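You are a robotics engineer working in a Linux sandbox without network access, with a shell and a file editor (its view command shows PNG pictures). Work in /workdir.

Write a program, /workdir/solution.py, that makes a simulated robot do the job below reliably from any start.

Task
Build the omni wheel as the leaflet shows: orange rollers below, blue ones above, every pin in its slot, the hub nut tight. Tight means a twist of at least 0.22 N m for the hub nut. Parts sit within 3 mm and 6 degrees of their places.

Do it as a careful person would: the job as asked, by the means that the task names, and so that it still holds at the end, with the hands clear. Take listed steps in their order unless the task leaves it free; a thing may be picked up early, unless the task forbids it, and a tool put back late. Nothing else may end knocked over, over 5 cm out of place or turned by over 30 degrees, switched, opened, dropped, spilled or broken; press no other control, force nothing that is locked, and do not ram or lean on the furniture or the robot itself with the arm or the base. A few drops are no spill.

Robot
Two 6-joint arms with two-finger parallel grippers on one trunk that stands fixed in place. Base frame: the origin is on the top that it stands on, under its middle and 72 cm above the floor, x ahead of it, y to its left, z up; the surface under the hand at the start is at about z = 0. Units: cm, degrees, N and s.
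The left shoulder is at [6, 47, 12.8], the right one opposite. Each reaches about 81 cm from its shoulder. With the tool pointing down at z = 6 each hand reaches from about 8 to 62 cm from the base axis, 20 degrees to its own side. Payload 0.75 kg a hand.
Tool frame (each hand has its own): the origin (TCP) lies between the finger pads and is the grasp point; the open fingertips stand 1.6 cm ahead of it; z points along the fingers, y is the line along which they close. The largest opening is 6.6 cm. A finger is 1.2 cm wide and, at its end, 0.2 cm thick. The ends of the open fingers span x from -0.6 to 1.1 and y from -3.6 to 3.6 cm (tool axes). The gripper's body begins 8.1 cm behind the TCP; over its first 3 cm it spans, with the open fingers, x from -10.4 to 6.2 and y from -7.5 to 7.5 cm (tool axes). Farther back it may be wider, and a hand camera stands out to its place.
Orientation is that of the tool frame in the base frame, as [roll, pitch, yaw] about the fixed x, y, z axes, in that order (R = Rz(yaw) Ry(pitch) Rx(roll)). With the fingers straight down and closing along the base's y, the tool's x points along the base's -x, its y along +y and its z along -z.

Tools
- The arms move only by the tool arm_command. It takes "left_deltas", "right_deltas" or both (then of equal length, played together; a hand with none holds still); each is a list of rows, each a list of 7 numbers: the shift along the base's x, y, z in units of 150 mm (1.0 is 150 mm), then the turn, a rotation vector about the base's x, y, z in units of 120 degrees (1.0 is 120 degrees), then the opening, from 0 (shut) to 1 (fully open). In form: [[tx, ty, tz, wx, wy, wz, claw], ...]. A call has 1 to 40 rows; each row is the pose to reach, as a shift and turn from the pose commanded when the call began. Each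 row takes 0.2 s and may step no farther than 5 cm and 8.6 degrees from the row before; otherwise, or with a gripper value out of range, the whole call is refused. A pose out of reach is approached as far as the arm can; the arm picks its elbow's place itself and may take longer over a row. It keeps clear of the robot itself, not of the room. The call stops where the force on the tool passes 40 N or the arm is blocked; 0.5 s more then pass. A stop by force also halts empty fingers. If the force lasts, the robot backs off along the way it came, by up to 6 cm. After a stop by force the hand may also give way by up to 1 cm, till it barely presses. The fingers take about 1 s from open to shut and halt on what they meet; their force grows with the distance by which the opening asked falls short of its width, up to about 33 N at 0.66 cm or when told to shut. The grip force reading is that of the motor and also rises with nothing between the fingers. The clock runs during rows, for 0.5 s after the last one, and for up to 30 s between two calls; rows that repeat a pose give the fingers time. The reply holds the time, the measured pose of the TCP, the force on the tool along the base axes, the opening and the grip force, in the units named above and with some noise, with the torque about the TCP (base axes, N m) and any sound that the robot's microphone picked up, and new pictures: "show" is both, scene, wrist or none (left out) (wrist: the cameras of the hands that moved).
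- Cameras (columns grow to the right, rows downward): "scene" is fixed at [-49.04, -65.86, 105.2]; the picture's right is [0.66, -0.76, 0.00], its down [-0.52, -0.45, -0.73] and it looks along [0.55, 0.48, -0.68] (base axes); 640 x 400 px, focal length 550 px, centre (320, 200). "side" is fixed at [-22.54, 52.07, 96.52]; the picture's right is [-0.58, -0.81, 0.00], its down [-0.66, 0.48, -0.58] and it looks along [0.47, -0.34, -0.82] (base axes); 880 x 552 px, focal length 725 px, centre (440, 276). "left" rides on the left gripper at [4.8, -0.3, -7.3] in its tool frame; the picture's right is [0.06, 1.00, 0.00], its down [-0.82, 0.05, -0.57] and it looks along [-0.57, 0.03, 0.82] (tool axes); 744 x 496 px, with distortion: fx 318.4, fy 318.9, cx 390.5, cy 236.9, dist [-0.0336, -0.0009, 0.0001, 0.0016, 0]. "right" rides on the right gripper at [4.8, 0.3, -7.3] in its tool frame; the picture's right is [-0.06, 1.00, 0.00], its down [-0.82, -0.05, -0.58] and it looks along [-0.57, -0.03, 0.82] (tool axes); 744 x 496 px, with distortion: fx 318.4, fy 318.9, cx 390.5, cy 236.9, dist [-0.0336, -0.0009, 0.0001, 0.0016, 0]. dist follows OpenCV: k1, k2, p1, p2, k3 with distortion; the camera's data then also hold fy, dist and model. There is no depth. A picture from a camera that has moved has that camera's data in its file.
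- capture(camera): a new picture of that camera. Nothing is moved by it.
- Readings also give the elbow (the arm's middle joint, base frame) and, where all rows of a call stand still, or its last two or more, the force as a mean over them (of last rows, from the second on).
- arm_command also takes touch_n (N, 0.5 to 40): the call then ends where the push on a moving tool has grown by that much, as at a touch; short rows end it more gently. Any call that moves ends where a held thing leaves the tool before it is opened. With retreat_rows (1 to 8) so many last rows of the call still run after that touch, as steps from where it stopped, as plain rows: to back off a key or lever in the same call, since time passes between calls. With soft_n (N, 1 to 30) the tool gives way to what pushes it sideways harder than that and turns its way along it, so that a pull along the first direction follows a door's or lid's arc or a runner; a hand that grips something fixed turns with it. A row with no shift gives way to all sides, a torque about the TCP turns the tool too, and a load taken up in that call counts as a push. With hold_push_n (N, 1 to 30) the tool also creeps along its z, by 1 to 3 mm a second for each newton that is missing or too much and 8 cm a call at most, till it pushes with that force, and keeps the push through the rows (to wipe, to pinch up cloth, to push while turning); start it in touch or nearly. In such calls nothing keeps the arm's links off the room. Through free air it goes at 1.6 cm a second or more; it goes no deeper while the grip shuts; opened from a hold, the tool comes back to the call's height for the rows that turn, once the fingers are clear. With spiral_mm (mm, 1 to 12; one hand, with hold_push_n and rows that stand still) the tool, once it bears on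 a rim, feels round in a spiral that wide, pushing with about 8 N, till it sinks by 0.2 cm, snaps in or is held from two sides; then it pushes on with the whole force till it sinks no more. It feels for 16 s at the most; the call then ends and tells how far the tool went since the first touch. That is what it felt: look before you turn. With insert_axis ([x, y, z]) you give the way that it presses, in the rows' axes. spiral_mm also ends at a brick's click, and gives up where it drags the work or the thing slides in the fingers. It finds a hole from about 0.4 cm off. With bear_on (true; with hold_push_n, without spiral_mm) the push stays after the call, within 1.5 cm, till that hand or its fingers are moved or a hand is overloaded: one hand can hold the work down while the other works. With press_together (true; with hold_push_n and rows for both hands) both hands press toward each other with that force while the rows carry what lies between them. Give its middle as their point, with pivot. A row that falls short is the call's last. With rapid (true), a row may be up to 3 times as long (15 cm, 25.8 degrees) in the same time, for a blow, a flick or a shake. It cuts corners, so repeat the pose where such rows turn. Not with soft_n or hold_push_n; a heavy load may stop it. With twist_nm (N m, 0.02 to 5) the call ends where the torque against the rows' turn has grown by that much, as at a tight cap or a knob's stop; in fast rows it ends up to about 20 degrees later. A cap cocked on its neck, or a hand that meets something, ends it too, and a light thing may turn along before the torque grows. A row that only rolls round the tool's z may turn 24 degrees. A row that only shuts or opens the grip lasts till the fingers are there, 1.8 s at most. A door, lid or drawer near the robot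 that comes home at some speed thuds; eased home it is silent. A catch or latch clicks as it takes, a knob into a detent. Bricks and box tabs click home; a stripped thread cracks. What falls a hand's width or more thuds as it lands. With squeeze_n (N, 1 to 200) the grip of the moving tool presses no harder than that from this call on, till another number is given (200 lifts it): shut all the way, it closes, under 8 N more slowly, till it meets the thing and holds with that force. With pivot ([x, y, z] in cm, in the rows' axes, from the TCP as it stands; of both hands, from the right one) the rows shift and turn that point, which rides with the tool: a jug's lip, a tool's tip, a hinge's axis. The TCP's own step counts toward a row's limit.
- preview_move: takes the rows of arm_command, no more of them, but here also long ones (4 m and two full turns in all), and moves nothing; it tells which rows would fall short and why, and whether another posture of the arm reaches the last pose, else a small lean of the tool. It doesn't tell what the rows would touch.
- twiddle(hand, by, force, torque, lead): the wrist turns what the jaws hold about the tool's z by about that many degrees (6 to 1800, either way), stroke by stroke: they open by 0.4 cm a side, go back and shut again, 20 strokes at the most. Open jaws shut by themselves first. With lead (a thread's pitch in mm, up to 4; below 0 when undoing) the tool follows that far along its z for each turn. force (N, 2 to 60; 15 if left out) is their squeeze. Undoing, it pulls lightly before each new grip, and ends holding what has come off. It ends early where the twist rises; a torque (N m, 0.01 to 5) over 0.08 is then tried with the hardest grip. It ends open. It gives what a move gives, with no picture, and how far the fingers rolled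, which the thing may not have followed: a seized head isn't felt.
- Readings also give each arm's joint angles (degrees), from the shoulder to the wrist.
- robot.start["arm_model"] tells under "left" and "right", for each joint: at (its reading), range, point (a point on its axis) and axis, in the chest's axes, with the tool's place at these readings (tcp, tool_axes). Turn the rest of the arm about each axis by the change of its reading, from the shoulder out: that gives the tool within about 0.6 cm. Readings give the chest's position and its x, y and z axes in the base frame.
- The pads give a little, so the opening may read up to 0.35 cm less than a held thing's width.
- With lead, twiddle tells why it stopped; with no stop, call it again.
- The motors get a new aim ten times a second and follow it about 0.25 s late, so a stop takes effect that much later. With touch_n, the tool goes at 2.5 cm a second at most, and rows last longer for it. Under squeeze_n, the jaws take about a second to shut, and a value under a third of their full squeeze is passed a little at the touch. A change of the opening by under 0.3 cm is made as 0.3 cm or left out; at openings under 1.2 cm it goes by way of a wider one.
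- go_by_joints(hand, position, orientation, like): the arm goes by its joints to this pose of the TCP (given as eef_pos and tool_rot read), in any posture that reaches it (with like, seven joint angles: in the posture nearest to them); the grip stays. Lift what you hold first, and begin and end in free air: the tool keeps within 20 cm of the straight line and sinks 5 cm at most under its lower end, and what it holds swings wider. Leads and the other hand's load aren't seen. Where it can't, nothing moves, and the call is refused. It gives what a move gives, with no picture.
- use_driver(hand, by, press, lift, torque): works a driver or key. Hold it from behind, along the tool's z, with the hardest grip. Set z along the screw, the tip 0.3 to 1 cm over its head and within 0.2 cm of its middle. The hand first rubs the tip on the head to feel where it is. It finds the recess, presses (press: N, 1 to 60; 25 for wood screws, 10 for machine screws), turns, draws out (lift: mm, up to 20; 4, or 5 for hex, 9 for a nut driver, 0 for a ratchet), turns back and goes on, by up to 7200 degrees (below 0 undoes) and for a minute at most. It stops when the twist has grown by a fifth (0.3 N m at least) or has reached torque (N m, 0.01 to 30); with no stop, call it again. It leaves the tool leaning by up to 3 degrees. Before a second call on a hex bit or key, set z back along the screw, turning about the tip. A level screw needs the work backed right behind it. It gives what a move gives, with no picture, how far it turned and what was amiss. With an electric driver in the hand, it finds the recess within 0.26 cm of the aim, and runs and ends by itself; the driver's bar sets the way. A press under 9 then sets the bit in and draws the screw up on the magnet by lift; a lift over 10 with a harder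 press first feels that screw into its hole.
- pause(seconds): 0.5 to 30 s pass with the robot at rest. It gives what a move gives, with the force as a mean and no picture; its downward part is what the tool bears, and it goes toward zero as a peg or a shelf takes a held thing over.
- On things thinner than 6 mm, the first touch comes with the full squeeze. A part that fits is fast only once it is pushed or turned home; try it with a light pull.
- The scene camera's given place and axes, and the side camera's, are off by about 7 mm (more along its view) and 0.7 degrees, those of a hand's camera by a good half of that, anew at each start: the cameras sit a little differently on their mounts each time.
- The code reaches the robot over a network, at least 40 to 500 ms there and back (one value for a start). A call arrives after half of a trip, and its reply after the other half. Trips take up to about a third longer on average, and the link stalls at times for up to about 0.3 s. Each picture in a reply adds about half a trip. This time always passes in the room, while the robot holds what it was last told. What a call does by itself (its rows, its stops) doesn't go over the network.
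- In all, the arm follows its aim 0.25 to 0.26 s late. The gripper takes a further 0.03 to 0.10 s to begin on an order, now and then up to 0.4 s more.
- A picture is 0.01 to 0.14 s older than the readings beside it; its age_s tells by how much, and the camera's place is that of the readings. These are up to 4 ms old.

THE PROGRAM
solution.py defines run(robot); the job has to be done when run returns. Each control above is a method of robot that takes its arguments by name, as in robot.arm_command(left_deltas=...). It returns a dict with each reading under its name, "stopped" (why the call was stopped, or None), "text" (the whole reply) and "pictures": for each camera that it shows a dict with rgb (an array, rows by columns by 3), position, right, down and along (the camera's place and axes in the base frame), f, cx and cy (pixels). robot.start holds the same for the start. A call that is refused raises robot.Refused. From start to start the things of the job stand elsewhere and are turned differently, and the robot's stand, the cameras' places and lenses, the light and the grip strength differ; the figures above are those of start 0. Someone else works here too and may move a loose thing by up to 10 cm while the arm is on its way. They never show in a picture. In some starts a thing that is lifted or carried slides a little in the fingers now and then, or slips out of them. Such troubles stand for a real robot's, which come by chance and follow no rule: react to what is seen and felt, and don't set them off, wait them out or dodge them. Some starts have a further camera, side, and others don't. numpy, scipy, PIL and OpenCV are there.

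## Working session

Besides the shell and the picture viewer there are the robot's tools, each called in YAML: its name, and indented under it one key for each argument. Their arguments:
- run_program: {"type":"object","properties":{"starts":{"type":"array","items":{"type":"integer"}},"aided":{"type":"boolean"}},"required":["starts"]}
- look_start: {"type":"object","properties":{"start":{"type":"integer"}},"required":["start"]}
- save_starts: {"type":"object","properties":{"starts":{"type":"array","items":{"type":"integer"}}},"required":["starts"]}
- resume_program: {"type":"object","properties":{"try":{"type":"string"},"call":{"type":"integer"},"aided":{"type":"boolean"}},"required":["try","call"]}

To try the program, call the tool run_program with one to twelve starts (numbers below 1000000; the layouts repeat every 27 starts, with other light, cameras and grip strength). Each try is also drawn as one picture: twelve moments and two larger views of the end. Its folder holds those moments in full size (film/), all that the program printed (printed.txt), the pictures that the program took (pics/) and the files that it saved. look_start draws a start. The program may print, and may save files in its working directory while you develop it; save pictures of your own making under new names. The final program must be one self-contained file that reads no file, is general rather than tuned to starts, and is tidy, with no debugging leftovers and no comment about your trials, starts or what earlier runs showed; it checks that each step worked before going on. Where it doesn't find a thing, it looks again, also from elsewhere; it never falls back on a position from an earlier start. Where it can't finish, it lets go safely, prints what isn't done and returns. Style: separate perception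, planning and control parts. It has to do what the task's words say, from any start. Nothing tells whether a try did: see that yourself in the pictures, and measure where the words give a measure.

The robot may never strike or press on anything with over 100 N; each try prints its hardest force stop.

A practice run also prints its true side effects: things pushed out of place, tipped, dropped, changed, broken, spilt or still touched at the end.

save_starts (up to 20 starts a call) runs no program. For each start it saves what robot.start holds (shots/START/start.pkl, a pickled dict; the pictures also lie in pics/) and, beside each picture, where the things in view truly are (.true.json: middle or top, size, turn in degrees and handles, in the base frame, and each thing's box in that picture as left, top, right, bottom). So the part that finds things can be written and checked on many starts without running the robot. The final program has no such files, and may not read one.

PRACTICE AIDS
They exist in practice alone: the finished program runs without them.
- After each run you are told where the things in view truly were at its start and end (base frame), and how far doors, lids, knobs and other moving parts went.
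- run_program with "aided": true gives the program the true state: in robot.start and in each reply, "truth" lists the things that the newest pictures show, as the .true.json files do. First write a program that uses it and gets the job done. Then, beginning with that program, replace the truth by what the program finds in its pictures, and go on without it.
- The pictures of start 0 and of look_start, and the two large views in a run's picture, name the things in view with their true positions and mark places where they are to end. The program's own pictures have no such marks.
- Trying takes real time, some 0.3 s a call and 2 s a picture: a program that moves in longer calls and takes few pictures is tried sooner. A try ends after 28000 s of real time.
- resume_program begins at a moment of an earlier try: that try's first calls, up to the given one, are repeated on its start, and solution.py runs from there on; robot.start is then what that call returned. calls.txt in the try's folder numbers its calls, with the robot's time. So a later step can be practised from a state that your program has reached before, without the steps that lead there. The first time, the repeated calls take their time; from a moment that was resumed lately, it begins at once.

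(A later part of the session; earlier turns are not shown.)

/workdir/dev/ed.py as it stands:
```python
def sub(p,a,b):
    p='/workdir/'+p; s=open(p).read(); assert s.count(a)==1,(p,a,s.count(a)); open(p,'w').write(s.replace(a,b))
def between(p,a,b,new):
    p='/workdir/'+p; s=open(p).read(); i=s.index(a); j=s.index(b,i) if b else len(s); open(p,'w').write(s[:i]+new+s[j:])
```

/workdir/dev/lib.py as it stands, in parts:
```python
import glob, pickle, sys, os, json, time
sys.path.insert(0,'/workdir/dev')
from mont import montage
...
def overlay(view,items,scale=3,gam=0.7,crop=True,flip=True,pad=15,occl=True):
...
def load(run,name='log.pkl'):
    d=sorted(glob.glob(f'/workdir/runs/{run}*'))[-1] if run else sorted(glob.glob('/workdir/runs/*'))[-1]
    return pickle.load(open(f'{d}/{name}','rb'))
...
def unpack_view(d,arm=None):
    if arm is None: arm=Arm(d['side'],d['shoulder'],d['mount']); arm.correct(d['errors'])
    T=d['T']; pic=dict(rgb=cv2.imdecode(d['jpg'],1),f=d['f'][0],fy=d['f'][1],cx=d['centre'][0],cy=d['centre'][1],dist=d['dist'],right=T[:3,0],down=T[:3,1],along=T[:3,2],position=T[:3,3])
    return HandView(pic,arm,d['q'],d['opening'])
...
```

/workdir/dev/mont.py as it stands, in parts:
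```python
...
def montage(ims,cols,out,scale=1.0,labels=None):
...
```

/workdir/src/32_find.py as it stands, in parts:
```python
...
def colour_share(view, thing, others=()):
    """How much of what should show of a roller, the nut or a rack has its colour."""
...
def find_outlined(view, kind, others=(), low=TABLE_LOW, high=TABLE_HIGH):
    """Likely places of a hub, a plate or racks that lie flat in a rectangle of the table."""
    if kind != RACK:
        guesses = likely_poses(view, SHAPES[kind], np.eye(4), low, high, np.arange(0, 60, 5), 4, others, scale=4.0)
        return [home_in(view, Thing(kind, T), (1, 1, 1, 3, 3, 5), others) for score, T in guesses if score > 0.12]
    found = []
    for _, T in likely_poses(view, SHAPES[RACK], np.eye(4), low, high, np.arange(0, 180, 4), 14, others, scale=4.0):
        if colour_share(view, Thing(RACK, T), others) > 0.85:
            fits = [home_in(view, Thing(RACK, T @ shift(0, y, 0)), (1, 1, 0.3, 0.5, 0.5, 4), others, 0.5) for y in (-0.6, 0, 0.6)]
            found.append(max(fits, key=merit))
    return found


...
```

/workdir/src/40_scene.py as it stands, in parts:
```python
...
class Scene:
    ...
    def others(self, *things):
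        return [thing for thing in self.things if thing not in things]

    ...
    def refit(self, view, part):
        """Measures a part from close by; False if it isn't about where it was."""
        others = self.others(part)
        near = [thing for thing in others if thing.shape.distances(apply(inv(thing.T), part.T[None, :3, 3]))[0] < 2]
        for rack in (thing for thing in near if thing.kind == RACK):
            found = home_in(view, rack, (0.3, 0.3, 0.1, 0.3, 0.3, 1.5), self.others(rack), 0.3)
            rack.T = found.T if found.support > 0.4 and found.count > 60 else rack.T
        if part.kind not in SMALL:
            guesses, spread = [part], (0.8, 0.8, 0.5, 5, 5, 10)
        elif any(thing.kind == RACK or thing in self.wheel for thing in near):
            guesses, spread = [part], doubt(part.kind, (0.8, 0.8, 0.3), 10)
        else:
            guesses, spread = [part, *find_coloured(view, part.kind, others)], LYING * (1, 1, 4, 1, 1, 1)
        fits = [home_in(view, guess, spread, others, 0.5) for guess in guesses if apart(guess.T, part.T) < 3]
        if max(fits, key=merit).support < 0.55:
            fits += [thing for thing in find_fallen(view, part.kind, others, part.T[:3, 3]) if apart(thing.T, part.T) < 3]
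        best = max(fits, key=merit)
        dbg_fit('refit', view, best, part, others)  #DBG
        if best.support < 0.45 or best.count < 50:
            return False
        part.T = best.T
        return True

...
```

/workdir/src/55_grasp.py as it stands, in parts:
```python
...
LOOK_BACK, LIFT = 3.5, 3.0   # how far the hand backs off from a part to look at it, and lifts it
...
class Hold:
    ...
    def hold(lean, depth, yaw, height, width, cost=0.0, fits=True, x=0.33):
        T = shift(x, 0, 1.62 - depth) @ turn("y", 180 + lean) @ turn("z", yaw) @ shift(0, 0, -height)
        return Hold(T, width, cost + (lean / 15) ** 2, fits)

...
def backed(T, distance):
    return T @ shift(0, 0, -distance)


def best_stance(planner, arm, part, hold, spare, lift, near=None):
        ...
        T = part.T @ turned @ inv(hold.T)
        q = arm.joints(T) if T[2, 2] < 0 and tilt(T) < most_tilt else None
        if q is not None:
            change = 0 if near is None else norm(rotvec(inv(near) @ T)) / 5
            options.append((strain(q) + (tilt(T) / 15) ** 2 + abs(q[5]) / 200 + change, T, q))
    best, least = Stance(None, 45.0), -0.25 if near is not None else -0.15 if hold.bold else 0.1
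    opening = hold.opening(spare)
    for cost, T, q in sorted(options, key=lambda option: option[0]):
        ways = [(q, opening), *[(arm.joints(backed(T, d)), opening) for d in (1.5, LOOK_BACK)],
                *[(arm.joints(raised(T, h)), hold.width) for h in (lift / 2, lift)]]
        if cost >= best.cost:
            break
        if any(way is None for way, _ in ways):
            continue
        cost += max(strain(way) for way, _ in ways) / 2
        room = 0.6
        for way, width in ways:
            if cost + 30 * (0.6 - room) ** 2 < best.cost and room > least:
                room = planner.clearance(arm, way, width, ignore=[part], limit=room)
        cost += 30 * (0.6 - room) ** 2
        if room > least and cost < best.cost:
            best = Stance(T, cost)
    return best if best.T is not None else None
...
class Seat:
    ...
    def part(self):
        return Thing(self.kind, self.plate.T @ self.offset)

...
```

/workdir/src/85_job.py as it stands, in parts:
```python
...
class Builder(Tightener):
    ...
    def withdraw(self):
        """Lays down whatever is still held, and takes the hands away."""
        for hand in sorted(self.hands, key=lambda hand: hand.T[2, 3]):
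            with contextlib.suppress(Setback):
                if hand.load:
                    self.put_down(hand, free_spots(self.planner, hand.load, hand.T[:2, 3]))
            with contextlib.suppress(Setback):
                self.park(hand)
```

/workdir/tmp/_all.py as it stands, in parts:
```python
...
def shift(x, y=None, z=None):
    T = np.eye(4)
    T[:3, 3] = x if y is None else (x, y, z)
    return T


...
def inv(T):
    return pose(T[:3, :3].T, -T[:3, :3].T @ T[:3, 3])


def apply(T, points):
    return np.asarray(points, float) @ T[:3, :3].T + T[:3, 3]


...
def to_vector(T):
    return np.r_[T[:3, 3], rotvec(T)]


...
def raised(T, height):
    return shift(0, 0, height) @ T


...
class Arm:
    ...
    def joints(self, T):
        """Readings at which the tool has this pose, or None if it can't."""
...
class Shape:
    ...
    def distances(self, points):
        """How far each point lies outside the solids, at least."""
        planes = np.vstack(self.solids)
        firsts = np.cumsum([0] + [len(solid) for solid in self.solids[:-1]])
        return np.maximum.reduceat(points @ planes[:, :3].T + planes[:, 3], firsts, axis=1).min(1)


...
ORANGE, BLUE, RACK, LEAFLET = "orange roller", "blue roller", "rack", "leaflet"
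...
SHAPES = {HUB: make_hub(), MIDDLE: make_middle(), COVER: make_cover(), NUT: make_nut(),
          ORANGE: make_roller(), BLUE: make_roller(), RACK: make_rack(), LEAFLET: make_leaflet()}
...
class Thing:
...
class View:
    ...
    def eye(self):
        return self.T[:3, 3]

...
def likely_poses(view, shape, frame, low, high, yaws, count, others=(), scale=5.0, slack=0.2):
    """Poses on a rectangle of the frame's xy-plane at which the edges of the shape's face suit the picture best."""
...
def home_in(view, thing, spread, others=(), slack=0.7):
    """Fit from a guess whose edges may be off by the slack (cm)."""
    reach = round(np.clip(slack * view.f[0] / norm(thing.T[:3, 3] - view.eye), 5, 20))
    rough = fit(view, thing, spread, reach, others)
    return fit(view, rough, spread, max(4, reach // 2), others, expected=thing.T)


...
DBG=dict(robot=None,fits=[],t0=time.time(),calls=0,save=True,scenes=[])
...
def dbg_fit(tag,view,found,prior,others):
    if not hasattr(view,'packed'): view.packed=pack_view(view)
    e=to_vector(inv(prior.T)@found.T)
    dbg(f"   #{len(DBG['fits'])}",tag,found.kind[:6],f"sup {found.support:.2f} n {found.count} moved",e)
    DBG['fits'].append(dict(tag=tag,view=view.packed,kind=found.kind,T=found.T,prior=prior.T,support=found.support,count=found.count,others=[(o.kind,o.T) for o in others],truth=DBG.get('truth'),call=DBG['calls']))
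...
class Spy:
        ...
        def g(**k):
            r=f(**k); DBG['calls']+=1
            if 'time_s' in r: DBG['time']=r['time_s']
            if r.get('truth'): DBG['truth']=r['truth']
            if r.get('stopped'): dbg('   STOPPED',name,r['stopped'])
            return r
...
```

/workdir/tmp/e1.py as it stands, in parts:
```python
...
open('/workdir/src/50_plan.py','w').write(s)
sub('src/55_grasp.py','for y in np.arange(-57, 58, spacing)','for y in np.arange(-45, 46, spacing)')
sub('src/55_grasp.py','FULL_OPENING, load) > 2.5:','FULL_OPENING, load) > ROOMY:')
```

View /workdir/tmp/a.png

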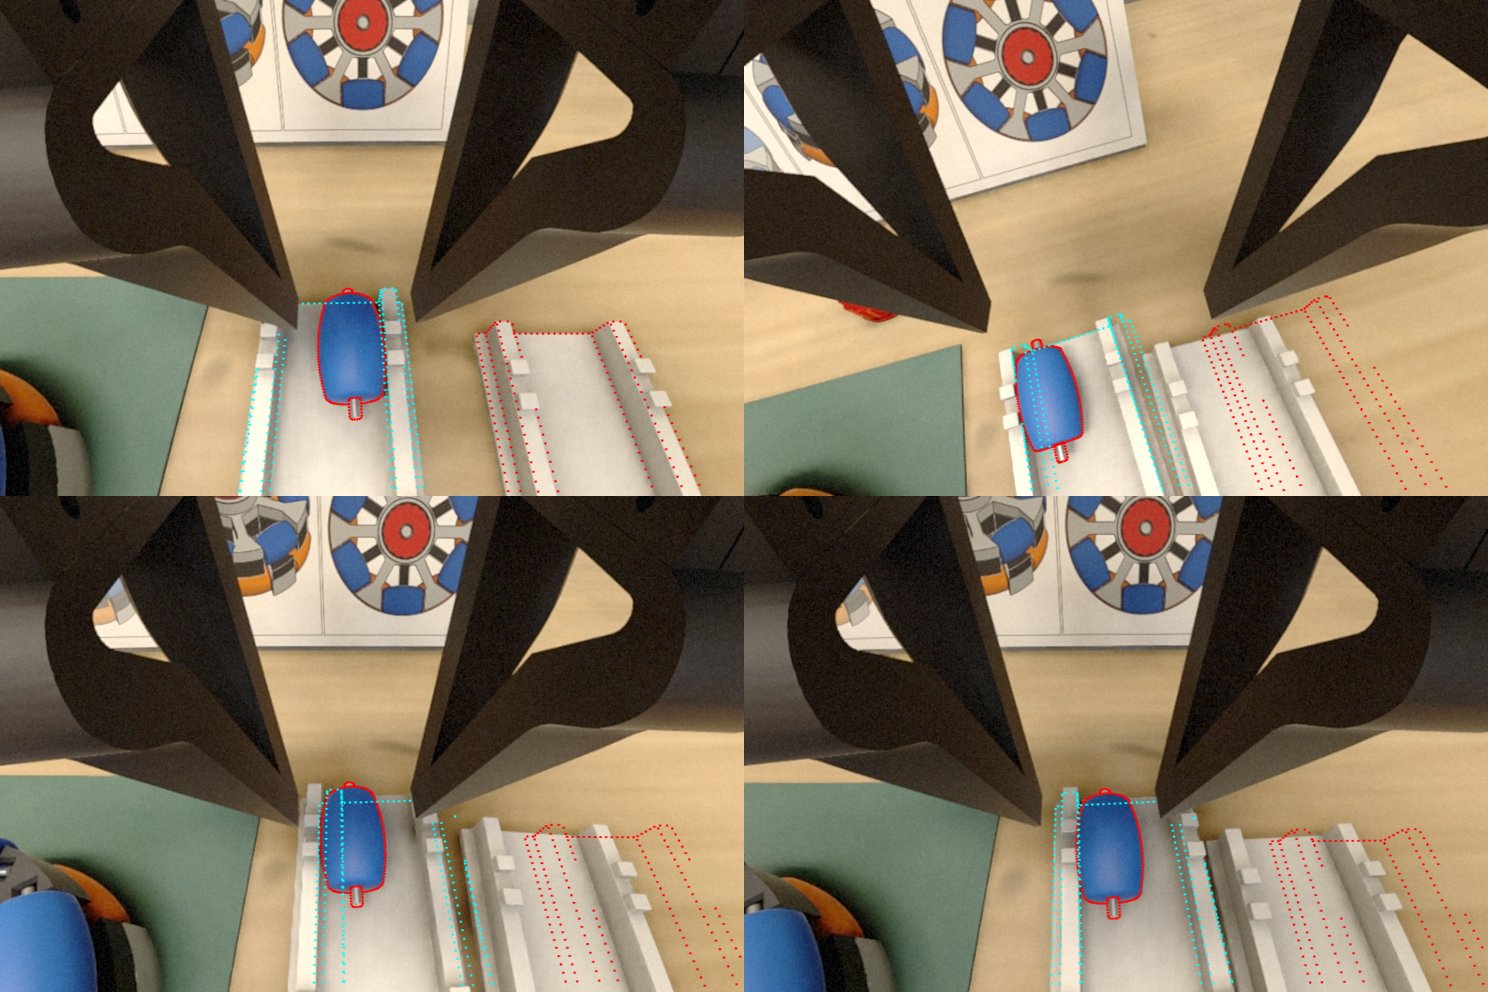

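```bash
cd /workdir && tail -62 runs/023_start16/printed.txt | cut -c1-150; cat src/30_vision.py
```

```text
[445 1057]   stroke 155.0 154.6 0.01 3.84 9.15
[450 1064]    #182 wheel cover  sup 0.67 n 346 moved [-0.04 -0.03  0.01 -0.01 -0.01 -0.16]
[450 1064]    #183 refit hub nu sup 0.56 n 168 moved [ 0.    0.04 -0.15  0.76 -1.14 -0.  ]
[450 1064]   RESULT True [ 0.01  0.03  0.62  0.76 -1.14  0.  ]
[452 1069]   stroke 0.15 -0.3 0.04 3.84 9.22
[453 1071]   stroke 155.0 154.5 0.05 3.84 9.14
[458 1080]    #184 wheel cover  sup 0.70 n 351 moved [ 0.01 -0.06 -0.   -0.06  0.07 -0.76]
[458 1080]    #185 refit hub nu sup 0.59 n 167 moved [-0.01 -0.02 -0.11 -1.26 -0.38 -0.  ]
[458 1080]   RESULT True [-0.   -0.02  0.51 -1.26 -0.38  0.  ]
[461 1087]   stroke 0.4 -0.1 0.04 3.93 9.22
[462 1090]   stroke 155.0 154.8 0.05 3.93 9.15
[467 1098]    #186 wheel cover  sup 0.69 n 357 moved [-0.02 -0.13 -0.01  0.15 -0.17 -0.72]
[467 1098]    #187 refit hub nu sup 0.65 n 168 moved [ 0.02  0.01 -0.12 -0.91 -1.38 -0.  ]
[467 1098]   RESULT True [ 0.02  0.01  0.39 -0.91 -1.38  0.  ]
[469 1103]   stroke 0.1 -0.4 0.06 3.88 8.95
[470 1106]   stroke 155.0 154.1 0.05 3.88 8.91
[475 1114]    #188 wheel cover  sup 0.68 n 349 moved [-0.12 -0.05  0.    0.13  0.06 -0.56]
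[475 1114]    #189 refit hub nu sup 0.61 n 168 moved [-0.01  0.05 -0.16  1.22 -0.62  0.  ]
[475 1114]   RESULT True [-0.01  0.05  0.23  1.22 -0.62  0.  ]
[477 1118]   stroke -110.46 -110.8 0.09 3.83 8.85
[478 1120]   stroke -66.21 -66.7 0.07 3.83 8.84
[479 1121]   stroke -21.97 -22.4 0.06 3.83 8.81
[480 1123]   stroke 22.27 22.0 0.03 3.83 8.79
[481 1125]   stroke 66.51 66.3 0.07 3.83 8.78
[482 1126]   stroke 110.76 110.1 0.08 3.83 8.77
[483 1128]   stroke 155.0 154.6 0.06 3.83 8.74
[484 1130]   tight 8.0 2.5 0.06 -0.02
[489 1137]    #190 wheel cover  sup 0.67 n 346 moved [-0.02 -0.05  0.01 -0.04 -0.02  0.15]
[489 1137]    #191 refit hub nu sup 0.60 n 168 moved [ 0.02  0.02 -0.07 -0.97 -1.09 -0.  ]
[489 1137]   RESULT True [ 0.03  0.02  0.16 -0.97 -1.09  0.  ]
[493 1146]   stroke -110.11 -110.4 0.09 3.93 8.58
[494 1148]   stroke -65.93 -66.7 0.08 3.93 8.56
[495 1150]   stroke -21.74 -22.3 -0.02 3.93 8.54
[496 1152]   stroke 22.44 21.7 0.03 3.93 8.53
[497 1153]   stroke 66.63 66.2 0.05 3.93 8.5
[498 1155]   stroke 110.81 110.3 0.03 3.93 8.48
[499 1157]   stroke 155.0 154.5 0.08 3.93 8.45
[500 1158]   tight 8.0 2.2 0.09 -0.01
[505 1166]    #192 wheel cover  sup 0.68 n 341 moved [-0.02 -0.    0.02  0.11  0.    0.28]
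[505 1166]    #193 refit hub nu sup 0.65 n 157 moved [ 0.01  0.02 -0.15 -1.01 -0.91  0.  ]
[505 1166]   RESULT True [ 0.01  0.02  0.01 -1.01 -0.91  0.  ]
[508 1173]   stroke -110.46 -111.1 0.05 3.88 8.98
[509 1174]   stroke -66.21 -66.8 0.05 3.88 8.97
[510 1176]   stroke -21.97 -22.4 0.01 3.88 8.96
[511 1178]   stroke 22.27 20.7 0.37 3.88 8.93
[512 1180]   tight 8.0 1.3 0.32 -0.05
[513 1182]   tight 14.0 3.7 0.15 -0.43
[514 1184]   tight 20.0 5.1 0.54 -0.6
[519 1190]    #194 wheel cover  sup 0.70 n 350 moved [ 0.03  0.01 -0.02 -0.08 -0.01 -1.25]
[519 1190]    #195 refit hub nu sup 0.61 n 144 moved [ 0.02  0.01 -0.05 -1.45 -1.16 -0.  ]
[519 1190]   RESULT True [ 0.02  0.01 -0.04 -1.45 -1.16  0.  ]
[523 1199]   stroke -110.2 -111.7 0.37 3.83 8.69
[524 1201]   tight 8.0 1.2 0.34 -0.04
[525 1202]   tight 14.0 2.8 0.35 -0.32
[526 1204]   tight 20.0 4.3 0.58 -0.35
[530 1212]    #196 wheel cover  sup 0.24 n 557 moved [-0.25 -0.1   0.18 -0.68  0.13 -3.36]
[530 1212]    #197 refind cover  sup 0.65 n 500 moved [ -0.18  -0.03   0.04  -0.09   0.28 -21.09]
[530 1212]    #198 refit hub nu sup 0.68 n 144 moved [ 0.07  0.09  0.    0.89 -1.68 -0.01]
[530 1212]   RESULT True [ 0.07  0.09 -0.04  0.89 -1.68  0.  ]
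Done: the wheel is built and its nut is tight.
real 2089
======================================================================================================================================================
# ============================================================================
# Perception, part 1: pictures, and fitting a shape's edges to them
# ============================================================================

class View:
    """One picture; self.T is the camera's pose in the base frame."""

    def __init__(self, picture):
        self.rgb = picture["rgb"]
        self.size = np.array(self.rgb.shape[1::-1])
        self.f = np.array([picture["f"], picture.get("fy", picture["f"])])
        self.centre = np.array([picture["cx"], picture["cy"]])
        self.dist = np.array(picture.get("dist", np.zeros(5)), float)
        axes = np.c_[picture["right"], picture["down"], picture["along"]]
        self.T = pose(Rotation.from_matrix(axes).as_matrix(), picture["position"])
        self.blockers, self.masks = [], {}
        self.tones = np.sqrt(cv2.GaussianBlur(self.rgb.astype(np.float32), (0, 0), 0.6) + 6.0)

    @property
    def eye(self):
        return self.T[:3, 3]

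    def pixels(self, points):
        """Pixels of base-frame points, and whether they are in the picture."""
        p = apply(inv(self.T), points)
        x, y = (p[..., :2] / np.maximum(p[..., 2:], 1e-3)).T
        k1, k2, p1, p2, _ = self.dist
        r2 = np.minimum(x * x + y * y, 4.0)
        gain = 1 + k1 * r2 + k2 * r2 * r2
        bent = np.stack([x * gain + 2 * p1 * x * y + p2 * (r2 + 2 * x * x),
                         y * gain + p1 * (r2 + 2 * y * y) + 2 * p2 * x * y]).T
        uv = bent * self.f + self.centre
        return uv, (p[..., 2] > 0.5) & (uv > 3).all(-1) & (uv < self.size - 4).all(-1)

    def rays(self, uv):
        K = np.array([[self.f[0], 0, self.centre[0]], [0, self.f[1], self.centre[1]], [0, 0, 1]])
        xy = cv2.undistortPoints(np.asarray(uv, float).reshape(-1, 1, 2), K, self.dist)[:, 0]
        return unit(np.c_[xy, np.ones(len(xy))] @ self.T[:3, :3].T)

    def on_plane(self, uv, z):
        rays = self.rays(uv)
        return self.eye + rays * ((z - self.eye[2]) / np.minimum(rays[:, 2:], -1e-3))

    def sample(self, image, uv):
        uv = np.asarray(uv, np.float32)
        flat = uv.reshape(-1, 2)
        flat = np.pad(flat, ((0, -len(flat) % 1024), (0, 0))).reshape(-1, 1024, 2)
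        values = cv2.remap(image, flat, None, cv2.INTER_LINEAR, borderMode=cv2.BORDER_REPLICATE)
        return values.reshape(-1, *image.shape[2:])[:uv.size // 2].reshape(uv.shape[:-1] + image.shape[2:])

    def sees(self, points, others=()):
        """Which base-frame points are in the picture and not behind a known thing."""
        seen = self.pixels(points)[1]
        for thing in [*self.blockers, *others]:
            back = inv(thing.T)
            seen[seen] = ~thing.shape.hides(apply(back, self.eye), apply(back, points[seen]), grow=0.08)
        return seen


class HandView(View):
    """A picture of a hand's camera, placed by what is known of the arm."""

    def __init__(self, picture, arm, q, opening):
        super().__init__(picture)
        self.arm, self.q, self.opening, self.fingers = arm, q, opening, make_fingers(opening)
        self.place()

    def place(self):
        self.tool = self.arm.tool(self.q)
        self.T = self.tool @ self.arm.mount
        self.blockers = [Thing("fingers", self.tool, self.fingers)]


def visible_edges(view, shape, T, others=()):
    eye = apply(inv(T), view.eye)
    points, tangents = shape.edges(eye)
    keep = np.linalg.norm(np.cross(tangents, unit(points - eye)), axis=1) > 0.3
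    keep[keep] = view.sees(apply(T, points[keep]), others)
    keep[keep] = ~shape.hides(eye, points[keep])
    return points[keep], tangents[keep]


def edge_normals(view, T, points, tangents):
    uv = view.pixels(apply(T, points))[0]
    along = unit(view.pixels(apply(T, points + 0.02 * tangents))[0] - uv)
    return uv, along[:, ::-1] * (1, -1)


def edge_candidates(view, uv, normals, reach):
    """For each sample, the offsets (px) and strengths of the picture's edges along its normal."""
    steps = np.arange(-reach - 1.5, reach + 1.6, 1.0)
    sideways = normals[:, ::-1] * (1, -1)
    line = uv[:, None] + steps[:, None] * normals[:, None]
    profile = sum(view.sample(view.tones, line + k * sideways[:, None]) for k in (-1.3, 0, 1.3)) / 3
    slope = np.linalg.norm(np.diff(profile, axis=1), axis=2)
    before, here, after = slope[:, :-2], slope[:, 1:-1], slope[:, 2:]
    peak = (here >= before) & (here > after)
    offsets = steps[1:-2] + 0.5 + 0.5 * (before - after) / np.minimum(before - 2 * here + after, -1e-6) * peak
    return offsets, peak * np.clip((here - 0.2) / 0.8, 0, 1) * (0.6 + 0.4 * np.minimum(here / 2.5, 1))


def fit(view, thing, spread, reach=8, others=(), expected=None):
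    """The thing at the nearby pose where its edges lie on the picture's; reach is in pixels.

    spread holds the uncertainty of the expected pose (the thing's, if none is given): three shifts
    and three turns, in the thing's own axes.
    """
    T = thing.T
    back = inv(T if expected is None else expected)
    stiffness = np.diag(1 / np.square(spread))
    support, points = 0.0, []
    for window in (reach, max(3, reach // 2), 3):
        points, tangents = visible_edges(view, thing.shape, T, others)
        if len(points) < 8:
            return replace(thing, support=0.0, count=0)
        uv, normals = edge_normals(view, T, points, tangents)
        offsets, strength = edge_candidates(view, uv, normals, window)
        nudges = np.eye(6) * 1e-2
        J = np.stack([((view.pixels(apply(T @ from_vector(n), points))[0] - uv) * normals).sum(1) * 1e2
                      for n in nudges], 1)
        drift, step = to_vector(back @ T), np.zeros(6)
        for sigma in np.geomspace(max(window / 2, 1), max(window / 5, 0.7), 6):
            miss = offsets - (J @ step)[:, None]
            w = strength * np.exp(-0.5 * (miss / sigma) ** 2)
            w /= w.sum(1, keepdims=True) + 0.15
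            gain = 0.15 / sigma ** 2
            H = gain * (J.T * w.sum(1)) @ J + stiffness
            step = np.linalg.solve(H, gain * J.T @ (w * offsets).sum(1) - stiffness @ drift)
        T = T @ from_vector(step)
        miss = offsets - (J @ step)[:, None]
        support = float((np.minimum(strength * 2, 1) * np.exp(-0.5 * (miss / 0.9) ** 2)).max(1).mean())
    return replace(thing, T=T, support=support, count=len(points))


def flattened(view, frame, low, high, scale, others=()):
    """The picture's tones on a rectangle of the frame's xy-plane, and where that plane is in sight."""
    x, y = (np.arange(a, b, 1 / scale) for a, b in zip(low, high))
    grid = apply(frame, np.stack(np.meshgrid(x, y, [0.0]), -1).reshape(-1, 3))
    tones = view.sample(view.tones, view.pixels(grid)[0]).reshape(len(y), len(x), 3)
    return tones, view.sees(grid, others).reshape(len(y), len(x))


def likely_poses(view, shape, frame, low, high, yaws, count, others=(), scale=5.0, slack=0.2):
    """Poses on a rectangle of the frame's xy-plane at which the edges of the shape's face suit the picture best."""
    tones, seen = flattened(view, frame @ shift(0, 0, shape.face), low, high, scale, others)
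    gx, gy = cv2.Sobel(tones, cv2.CV_32F, 1, 0) / 8, cv2.Sobel(tones, cv2.CV_32F, 0, 1) / 8
    doubled = np.dstack([(gx * gx - gy * gy).sum(2), 2 * (gx * gy).sum(2)])
    size = np.linalg.norm(doubled, axis=2, keepdims=True) + 1e-6
    doubled *= np.clip((np.sqrt(size) - 0.1) / 0.5, 0, 1) / size * minimum_filter(seen, 5)[..., None]
    doubled = cv2.GaussianBlur(doubled, (0, 0), slack * scale)
    on_face = (np.abs(shape.points[:, 2] - shape.face) < 0.05) & (np.abs(shape.tangents[:, 2]) < 0.1)
    half = math.ceil(np.linalg.norm(shape.points[on_face, :2], axis=1).max() * scale) + 1
    scores = []
    for yaw in yaws:
        u, v = np.round(apply(turn("z", yaw), shape.points[on_face])[:, :2] * scale + half).astype(int).T
        angle = 2 * np.arctan2(*apply(turn("z", yaw + 90), shape.tangents[on_face]).T[1::-1])
        pattern = np.zeros((2, 2 * half + 1, 2 * half + 1), np.float32)
        np.add.at(pattern[0], (v, u), np.cos(angle))
        np.add.at(pattern[1], (v, u), np.sin(angle))
        scores.append(sum(cv2.filter2D(doubled[..., k], -1, pattern[k], borderType=cv2.BORDER_CONSTANT)
                          for k in (0, 1)) / len(u))
    best, best_yaw = np.max(scores, 0), np.argmax(scores, 0)
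    peaks = np.argwhere((best == maximum_filter(best, round(1.5 * scale))) & (best > 0.05))
    return [(best[v, u], frame @ shift(low[0] + u / scale, low[1] + v / scale, 0) @ turn("z", yaws[best_yaw[v, u]]))
            for v, u in sorted(peaks, key=lambda p: -best[tuple(p)])[:count]]


def home_in(view, thing, spread, others=(), slack=0.7):
    """Fit from a guess whose edges may be off by the slack (cm)."""
    reach = round(np.clip(slack * view.f[0] / norm(thing.T[:3, 3] - view.eye), 5, 20))
    rough = fit(view, thing, spread, reach, others)
    return fit(view, rough, spread, max(4, reach // 2), others, expected=thing.T)
```

```bash
cd /workdir && cat > tmp/e2.py <<'EOF'
import sys; sys.path.insert(0,'/workdir/dev')
from ed import *
sub('src/55_grasp.py','''        ways = [(q, opening), *[(arm.joints(backed(T, d)), opening) for d in (1.5, LOOK_BACK)],
                *[(arm.joints(raised(T, h)), hold.width) for h in (lift / 2, lift)]]
        if cost >= best.cost:
            break
''','''        if cost >= best.cost:
            break
        ways = [(q, opening), (q, (opening + hold.width) / 2), *[(arm.joints(backed(T, d)), opening) for d in (1.5, LOOK_BACK)],
                *[(arm.joints(raised(T, h)), hold.width) for h in (lift / 2, lift)]]
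''')
sub('src/32_find.py','''    found = []
    for _, T in likely_poses(view, SHAPES[RACK], np.eye(4), low, high, np.arange(0, 180, 4), 14, others, scale=4.0):
        if colour_share(view, Thing(RACK, T), others) > 0.85:
            fits = [home_in(view, Thing(RACK, T @ shift(0, y, 0)), (1, 1, 0.3, 0.5, 0.5, 4), others, 0.5) for y in (-0.6, 0, 0.6)]
            found.append(max(fits, key=merit))
    return found
''','''    guesses = likely_poses(view, SHAPES[RACK], np.eye(4), low, high, np.arange(0, 180, 4), 14, others, scale=4.0)
    return [fit_rack(view, T, others, 1) for _, T in guesses if colour_share(view, Thing(RACK, T), others) > 0.85]


def fit_rack(view, T, others, steps):
    """A rack's long edges look alike, so its fit begins at so many steps to either side, too."""
    return max((home_in(view, Thing(RACK, T @ shift(0, 0.6 * k, 0)), (1, 1, 0.3, 0.5, 0.5, 4), others, 0.5)
                for k in range(-steps, steps + 1)), key=merit)
''')
sub('src/40_scene.py','''            found = home_in(view, rack, (0.3, 0.3, 0.1, 0.3, 0.3, 1.5), self.others(rack), 0.3)
            rack.T = found.T if found.support > 0.4 and found.count > 60 else rack.T
''','''            found = fit_rack(view, rack.T, self.others(rack), 4)
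            dbg_fit('rack', view, found, rack, self.others(rack))  #DBG
            rack.T = found.T if found.support > 0.55 and found.count > 60 else rack.T
''')
sub('src/85_job.py','''        for hand in sorted(self.hands, key=lambda hand: hand.T[2, 3]):
            with''','''        for hand in 2 * sorted(self.hands, key=lambda hand: hand.T[2, 3]):
            with''')
EOF
python3 tmp/e2.py && cat > dev/t47.py <<'EOF'
from lib import *
# rack refits in all logged close views
import glob
n=0; ims=[]; labs=[]
for d in sorted(glob.glob('/workdir/runs/02[13]_*')):
    L=pickle.load(open(d+'/log.pkl','rb'))
    for i,f in enumerate(L['fits']):
        if f['tag']!='refit': continue
        oth=[Thing(k,T) for k,T in f['others']]; part=Thing(f['kind'],f['prior'])
        racks=[t for t in oth if t.kind==RACK and t.shape.distances(apply(inv(t.T),part.T[None,:3,3]))[0]<2]
        if not racks: continue
        v=unpack_view(f['view'])
        for r in racks:
            t=time.time(); g=fit_rack(v,r.T,[o for o in oth if o is not r]+[part],4); t=time.time()-t
            e=to_vector(inv(r.T)@g.T)
            print(d[-11:],i,f'{g.support:.2f}',g.count,e,f'{t:.2f}')
            if g.support>0.55 and g.count>60 and (abs(e[1])>0.3 or abs(e[0])>0.5 or abs(e[2])>0.2):
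                ims.append(overlay(v,[g,r],0.6,crop=False,occl=False)); labs.append(f'{d[-7:]} {i}')
montage(ims[:12],3,'/workdir/tmp/a.png',1.0,labs)
EOF
cd dev && python3 t47.py
```

```text
/021_start0 111 0.73 347 [ 0.    0.    0.01  0.04  0.04 -0.02] 0.32
/021_start1 45 0.79 124 [ 0.    0.01  0.01 -0.19  0.    0.05] 0.20
/021_start3 118 0.66 275 [ 0.    0.08  0.03  0.12  0.02 -0.84] 0.27
/021_start5 38 0.60 115 [ 0.01 -0.    0.06 -0.08  0.01 -0.05] 0.19
/021_start5 39 0.71 119 [-0.    0.01 -0.03  0.19 -0.05  0.  ] 0.20
/021_start5 48 0.73 175 [ 0.03 -0.   -0.03 -0.17  0.14 -0.11] 0.20
/021_start6 31 0.60 338 [-0.01  0.02  0.02  0.44 -0.2   0.05] 0.32
/021_start7 18 0.70 215 [-0.   -0.01 -0.   -0.19 -0.02  0.03] 0.31
/021_start7 120 0.75 420 [ 0.01 -0.   -0.01 -0.1   0.12  0.03] 0.32
/021_start8 116 0.75 364 [-0.   -0.01  0.01 -0.17 -0.1  -0.04] 0.30
023_start10 130 0.72 367 [ 0.01 -0.    0.02 -0.45  0.38  0.05] 0.31
023_start10 131 0.70 367 [ 0.    0.   -0.    0.31  0.04  0.  ] 0.31
023_start11 54 0.79 166 [ 0.   -0.01 -0.01 -0.21  0.02  0.01] 0.27
023_start11 55 0.64 347 [-0.    0.01  0.01  0.26 -0.15  0.06] 0.30
023_start13 121 0.71 159 [-0.03 -0.    0.03 -0.41 -0.08  0.03] 0.22
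023_start13 122 0.73 376 [ 0.01 -0.    0.01 -0.18  0.14  0.02] 0.29
023_start13 131 0.84 197 [-0.01  0.61  0.04  0.14 -0.01 -0.07] 0.22
023_start13 132 0.72 179 [-0.    0.63  0.05  0.24 -0.14  0.04] 0.24
023_start13 133 0.71 201 [ 0.3   0.83  0.02  0.2  -0.06  0.11] 0.33
023_start13 134 0.72 143 [ 0.35  0.44  0.05  0.26 -0.16  1.27] 0.24
023_start13 135 0.76 174 [ 0.39  0.26  0.05  0.23 -0.08  1.33] 0.24
023_start13 136 0.75 161 [ 0.24  0.01  0.02  0.02 -0.05 -0.11] 0.29
023_start13 137 0.78 182 [ 0.   -0.25 -0.04  0.09 -0.1   1.82] 0.25
023_start13 138 0.72 354 [ 0.01  0.   -0.01  0.08  0.12  0.04] 0.30
023_start14 9 0.71 261 [-0.01 -0.   -0.01 -0.35 -0.09  0.01] 0.27
023_start14 80 0.88 173 [ 0.01  0.01 -0.03  0.35 -0.05  0.  ] 0.29
023_start14 164 0.78 143 [ 0.01  0.   -0.05 -0.05 -0.05 -0.  ] 0.20
023_start14 165 0.76 153 [ 0.01  0.01 -0.03  0.09 -0.13 -0.07] 0.22
023_start16 145 0.84 319 [ 0.03  0.01  0.05  0.38 -0.03 -0.  ] 0.39
023_start16 146 0.72 305 [-0.03 -0.   -0.01 -0.09 -0.18  0.06] 0.35
023_start18 116 0.78 151 [ 0.01 -0.01  0.03 -0.21 -0.   -0.01] 0.20
023_start18 117 0.88 145 [ 0.   -0.    0.   -0.1  -0.03  0.01] 0.28
023_start18 126 0.73 321 [-0.01  0.    0.01  0.1   0.    0.01] 0.41
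023_start18 127 0.77 351 [-0.   -0.01 -0.01 -0.12  0.02 -0.01] 0.40
/023_start9 18 0.62 305 [-0.01 -0.01 -0.03 -0.33 -0.27  0.03] 0.31
/023_start9 37 0.68 400 [ 0.01  0.    0.   -0.03  0.14 -0.04] 0.48
/023_start9 38 0.81 271 [-0.01  0.   -0.    0.34 -0.06 -0.01] 0.39
/023_start9 57 0.77 367 [-0.   -0.   -0.    0.09 -0.1   0.02] 0.35
/023_start9 58 0.67 339 [-0.    0.01  0.01  0.33 -0.09  0.03] 0.32
/023_start9 160 0.82 186 [ 0.01 -0.01 -0.03 -0.24 -0.12  0.01] 0.33
```

View /workdir/tmp/a.png

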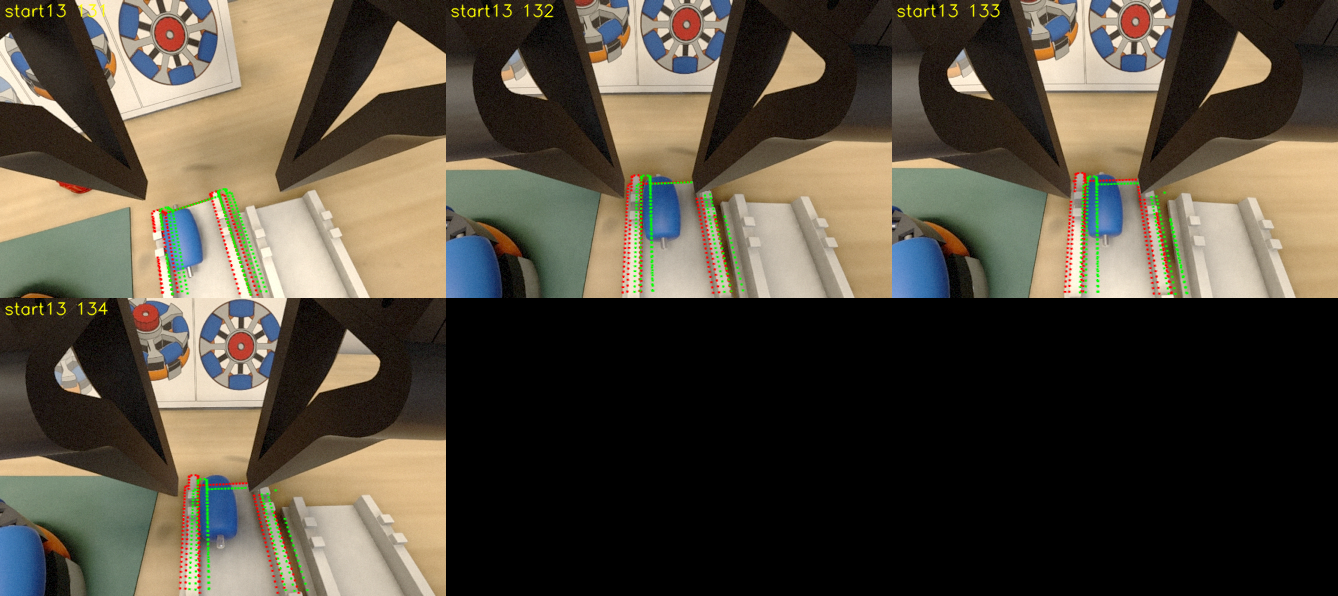

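```bash
cd /workdir && cat src/35_calib.py src/10_geometry.py
```

```text
# ============================================================================
# Perception, part 3: calibration of the arms and their cameras
# ============================================================================

def find_mount(view):
    """The camera's pose in the tool frame, from where the fingers show in its picture; None if they don't."""
    bare, outline = copy.copy(view), copy.copy(view.fingers)
    bare.T, bare.blockers, outline.solids = np.eye(4), [], []
    outline.points = apply(inv(view.arm.mount), outline.points)
    outline.tangents = outline.tangents @ view.arm.mount[:3, :3]
    best = Thing("fingers", np.eye(4), outline)
    for guess in np.random.default_rng(0).normal(size=(60, 3)) * 0.45:
        found = fit(bare, best.at(shift(guess)), [1, 1, 1, 0.5, 0.5, 0.5], 16, expected=np.eye(4))
        best = max(best, found, key=lambda thing: thing.support)
        if best.support > 0.93:
            break
    return view.arm.mount @ inv(best.T) if best.support > 0.7 else None


@dataclass
class Sighting:
    """A part that lies still, as one view has measured it."""
    view: HandView
    part: str
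    in_camera: np.ndarray


def calibrate(arms, mounts, sightings, parts):
    """Corrects the arms so that all sightings of a part agree and the parts lie flat.

    mounts holds what the fingers told, and parts each part's rough pose and the doubt in its height
    and tilt. Returns the parts' poses and each sighting's misfit, in standard deviations.
    """
    names = list(parts)

    def unpack(x):
        for k, arm in enumerate(arms):
            arm.correct(x[18 * k:18 * k + 18])
        return {name: parts[name][0] @ from_vector(v) for name, v in zip(names, x[18 * len(arms):].reshape(-1, 6))}

    def misfit(sighting, poses):
        arm = sighting.view.arm
        v = to_vector(inv(poses[sighting.part]) @ arm.tool(sighting.view.q) @ arm.mount @ sighting.in_camera)
        v[5] = wrap(v[5], 60)
        far = max(1.0, norm(sighting.in_camera[:3, 3]) / 24)
        return v / np.r_[[0.04 * far ** 2] * 3, 0.25 * far, 0.25 * far, 0.12 * far]

    def residuals(x):
        poses = unpack(x)
        out = [np.arcsinh(misfit(sighting, poses) / 2) * 2 for sighting in sightings]
        for arm, mount in zip(arms, mounts):
            out += [arm.errors / Arm.DOUBT, to_vector(arm.mount @ inv(mount)) / (0.06, 0.05, 0.08, 0.6, 0.6, 0.3)]
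        out += [v / (5, 5, *parts[name][1], 10) for name, v in zip(names, x[18 * len(arms):].reshape(-1, 6))]
        return np.concatenate(out)

    start = np.r_[np.concatenate([arm.errors for arm in arms]), np.zeros(6 * len(names))]
    poses = unpack(least_squares(residuals, start, method="lm", xtol=1e-4, ftol=1e-4).x)
    return poses, [float(np.abs(misfit(sighting, poses)).max()) for sighting in sightings]


def calibrate_on_parts(scene, views, arms, mounts):
    """Calibrates on the hub and the plates, and places them and the views anew."""
    parts = {thing.kind: thing for thing in scene.loose(HUB, MIDDLE, COVER)}
    sightings = []
    for view, part in itertools.product(views, parts.values()):
        middle = part.T[:3, 3]
        if view.sees(middle[None])[0] and norm(middle - view.eye) < 60:
            found = max(find_outlined(view, part.kind, (), middle[:2] - 14, middle[:2] + 14), key=merit, default=None)
            if found and found.support > 0.55 and found.count > 250:
                sightings.append(Sighting(view, part.kind, inv(view.T) @ fit(view, found, (2, 2, 2, 9, 9, 9), 4).T))
    rough = {kind: (level(shift(0, 0, 0.15 * (kind == HUB) - part.T[2, 3]) @ part.T), (0.12, 1, 1) if kind == HUB else (0.05, 0.2, 0.2))
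             for kind, part in parts.items()}
    poses, misfits = calibrate(arms, mounts, sightings, rough)
    dbg('calibration', [(s.view.arm.side[0], s.part[0], round(m, 1)) for s, m in zip(sightings, misfits)])  #DBG
    for kind, T in poses.items():
        parts[kind].T = T
    for view in views:
        view.place()
# ============================================================================
# Geometry: poses are 4 x 4 matrices, lengths cm, angles degrees
# ============================================================================

def turn(axis, angle):
    """Pose that turns by the angle about 'x', 'y' or 'z'."""
    c, s = math.cos(math.radians(angle)), math.sin(math.radians(angle))
    i, j = {"x": (1, 2), "y": (2, 0), "z": (0, 1)}[axis]
    T = np.eye(4)
    T[i, i], T[i, j], T[j, i], T[j, j] = c, -s, s, c
    return T


def shift(x, y=None, z=None):
    T = np.eye(4)
    T[:3, 3] = x if y is None else (x, y, z)
    return T


def pose(rotation, position):
    T = np.eye(4)
    T[:3, :3], T[:3, 3] = rotation, position
    return T


def inv(T):
    return pose(T[:3, :3].T, -T[:3, :3].T @ T[:3, 3])


def apply(T, points):
    return np.asarray(points, float) @ T[:3, :3].T + T[:3, 3]


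def rotvec(R):
    return Rotation.from_matrix(R[:3, :3]).as_rotvec(degrees=True)


def from_vector(v):
    """Pose from a shift and a rotation vector."""
    return pose(Rotation.from_rotvec(v[3:], degrees=True).as_matrix(), v[:3])


def to_vector(T):
    return np.r_[T[:3, 3], rotvec(T)]


def unit(v):
    return v / np.maximum(np.linalg.norm(v, axis=-1, keepdims=True), 1e-9)


def norm(v):
    return float(np.linalg.norm(v))


def wrap(angle, period=360.0):
    return (angle + period / 2) % period - period / 2


def heading(v):
    return math.degrees(math.atan2(v[1], v[0]))


def tilt(T):
    """Angle between a pose's z and the vertical."""
    return math.degrees(math.acos(min(1.0, abs(T[2, 2]))))


def level(T):
    """The pose with its z set upright."""
    return shift(T[:3, 3]) @ turn("z", heading(T[:3, 0]))


def unrolled(T):
    """The pose turned about its x so that its y is level."""
    return level(T) @ turn("y", -math.degrees(math.asin(T[2, 0])))


def between(A, B, share):
    """The pose that share of the straight way from A to B."""
    return pose(A[:3, :3] @ Rotation.from_rotvec(share * rotvec(inv(A) @ B), degrees=True).as_matrix(),
                A[:3, 3] + share * (B[:3, 3] - A[:3, 3]))


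def raised(T, height):
    return shift(0, 0, height) @ T


def apart(A, B):
    """Horizontal distance between two poses."""
    return norm(A[:2, 3] - B[:2, 3])


DOWN = turn("y", 180)
```

```bash
cd /workdir && for d in runs/02[0-3]_*; do echo "$d: $(grep -h "isn't where\|refind" $d/printed.txt | cut -c1-95 | head -4 | tr '\n' '|')"; grep -h calibration $d/printed.txt | python3 -c "
import sys,re
for l in sys.stdin:
    v=[float(x) for x in re.findall(r', ([0-9.]+)\)',l)]; print('     cal n',len(v),'top',sorted(v)[-3:])"; done
```

```text
runs/020_start12: [78 193] SETBACK the orange roller isn't where it was|[428 858]    #186 refind cover  sup 0.77 n 480 moved [-0.01  0.07  0.   -0.32  0.48 -7.89]|
     cal n 16 top [0.9, 1.2, 2.8]
runs/020_start19: [252 531] SETBACK the blue roller isn't where it was|
     cal n 13 top [1.5, 1.6, 3.7]
runs/020_start21: 
     cal n 14 top [1.0, 1.0, 1.9]
runs/020_start4: [377 774]    #163 refind cover  sup 0.71 n 440 moved [-0.15 -0.06  0.02  0.24  0.84 27.73]|
     cal n 14 top [0.8, 0.9, 1.0]
runs/021_start0: [130 295] SETBACK the middle plate isn't where it was|
     cal n 15 top [2.9, 4.4, 9.6]
runs/021_start1: [127 298] SETBACK the orange roller isn't where it was|[385 804]    #164 refind cover  sup 0.78 n 443 moved [ -0.14   0.02  -0.02   0.16   0.29 -10.27|
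     cal n 14 top [0.7, 0.8, 0.9]
runs/021_start2: [34 122] SETBACK the orange roller isn't where it was|
     cal n 11 top [0.7, 0.8, 1.4]
runs/021_start3: [43 135] SETBACK the orange roller isn't where it was|[399 826]    #174 refind cover  sup 0.74 n 465 moved [ -0.17  -0.    -0.     0.34  -0.05 -18.96|
     cal n 14 top [1.1, 2.7, 3.4]
runs/021_start5: [168 378] SETBACK the blue roller isn't where it was|[431 896]    #175 refind cover  sup 0.79 n 446 moved [ 0.06 -0.21 -0.01  0.6   0.12 20.79]|
     cal n 17 top [1.0, 1.0, 3.3]
runs/021_start6: [155 358] SETBACK the middle plate isn't where it was|
     cal n 16 top [1.5, 4.5, 6.9]
runs/021_start7: [129 277] SETBACK the middle plate isn't where it was|[365 704]    #169 refind cover  sup 0.78 n 458 moved [  0.14  -0.22  -0.     0.5    0.09 -14.14|
     cal n 16 top [1.1, 1.1, 2.0]
runs/021_start8: [99 261] SETBACK the orange roller isn't where it was|[385 839]    #174 refind cover  sup 0.73 n 366 moved [ 1.44  5.46  0.06  0.08  0.55 26.86]|[395 860]    #177 refind cover  sup 0.71 n 332 moved [ 5.11 -2.64 -0.1   0.95  0.6   4.43]|
     cal n 15 top [1.3, 2.0, 2.6]
runs/022_start10: 
     cal n 15 top [1.1, 3.4, 4.5]
runs/022_start11: 
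     cal n 17 top [1.2, 1.6, 1.7]
runs/022_start13: 
     cal n 14 top [0.8, 0.8, 2.4]
runs/022_start14: 
     cal n 12 top [0.6, 0.7, 0.7]
runs/022_start15: [67 181] SETBACK the orange roller isn't where it was|
     cal n 14 top [1.4, 1.5, 1.9]
runs/022_start16: 
     cal n 14 top [1.3, 1.6, 2.0]
runs/022_start18: 
     cal n 12 top [1.1, 1.1, 1.2]
runs/022_start9: 
     cal n 15 top [1.7, 1.9, 2.6]
runs/023_start10: [144 330] SETBACK the middle plate isn't where it was|
     cal n 15 top [1.1, 3.9, 4.4]
runs/023_start11: [371 878] SETBACK the cover plate isn't where it was|
     cal n 17 top [1.1, 1.4, 1.4]
runs/023_start13: 
     cal n 14 top [1.0, 1.1, 1.2]
runs/023_start14: 
     cal n 13 top [0.8, 0.8, 0.9]
runs/023_start15: [105 266] SETBACK the orange roller isn't where it was|
     cal n 14 top [1.2, 1.3, 1.9]
runs/023_start16: [530 1212]    #197 refind cover  sup 0.65 n 500 moved [ -0.18  -0.03   0.04  -0.09   0.28 -21.0|
     cal n 14 top [1.2, 1.3, 2.5]
runs/023_start18: 
     cal n 12 top [1.2, 1.2, 1.4]
runs/023_start9: [456 1089]    #193 refind cover  sup 0.83 n 453 moved [ 0.56 -0.03  0.02  0.38  0.22 21.83]|
     cal n 15 top [1.6, 1.7, 2.5]
```

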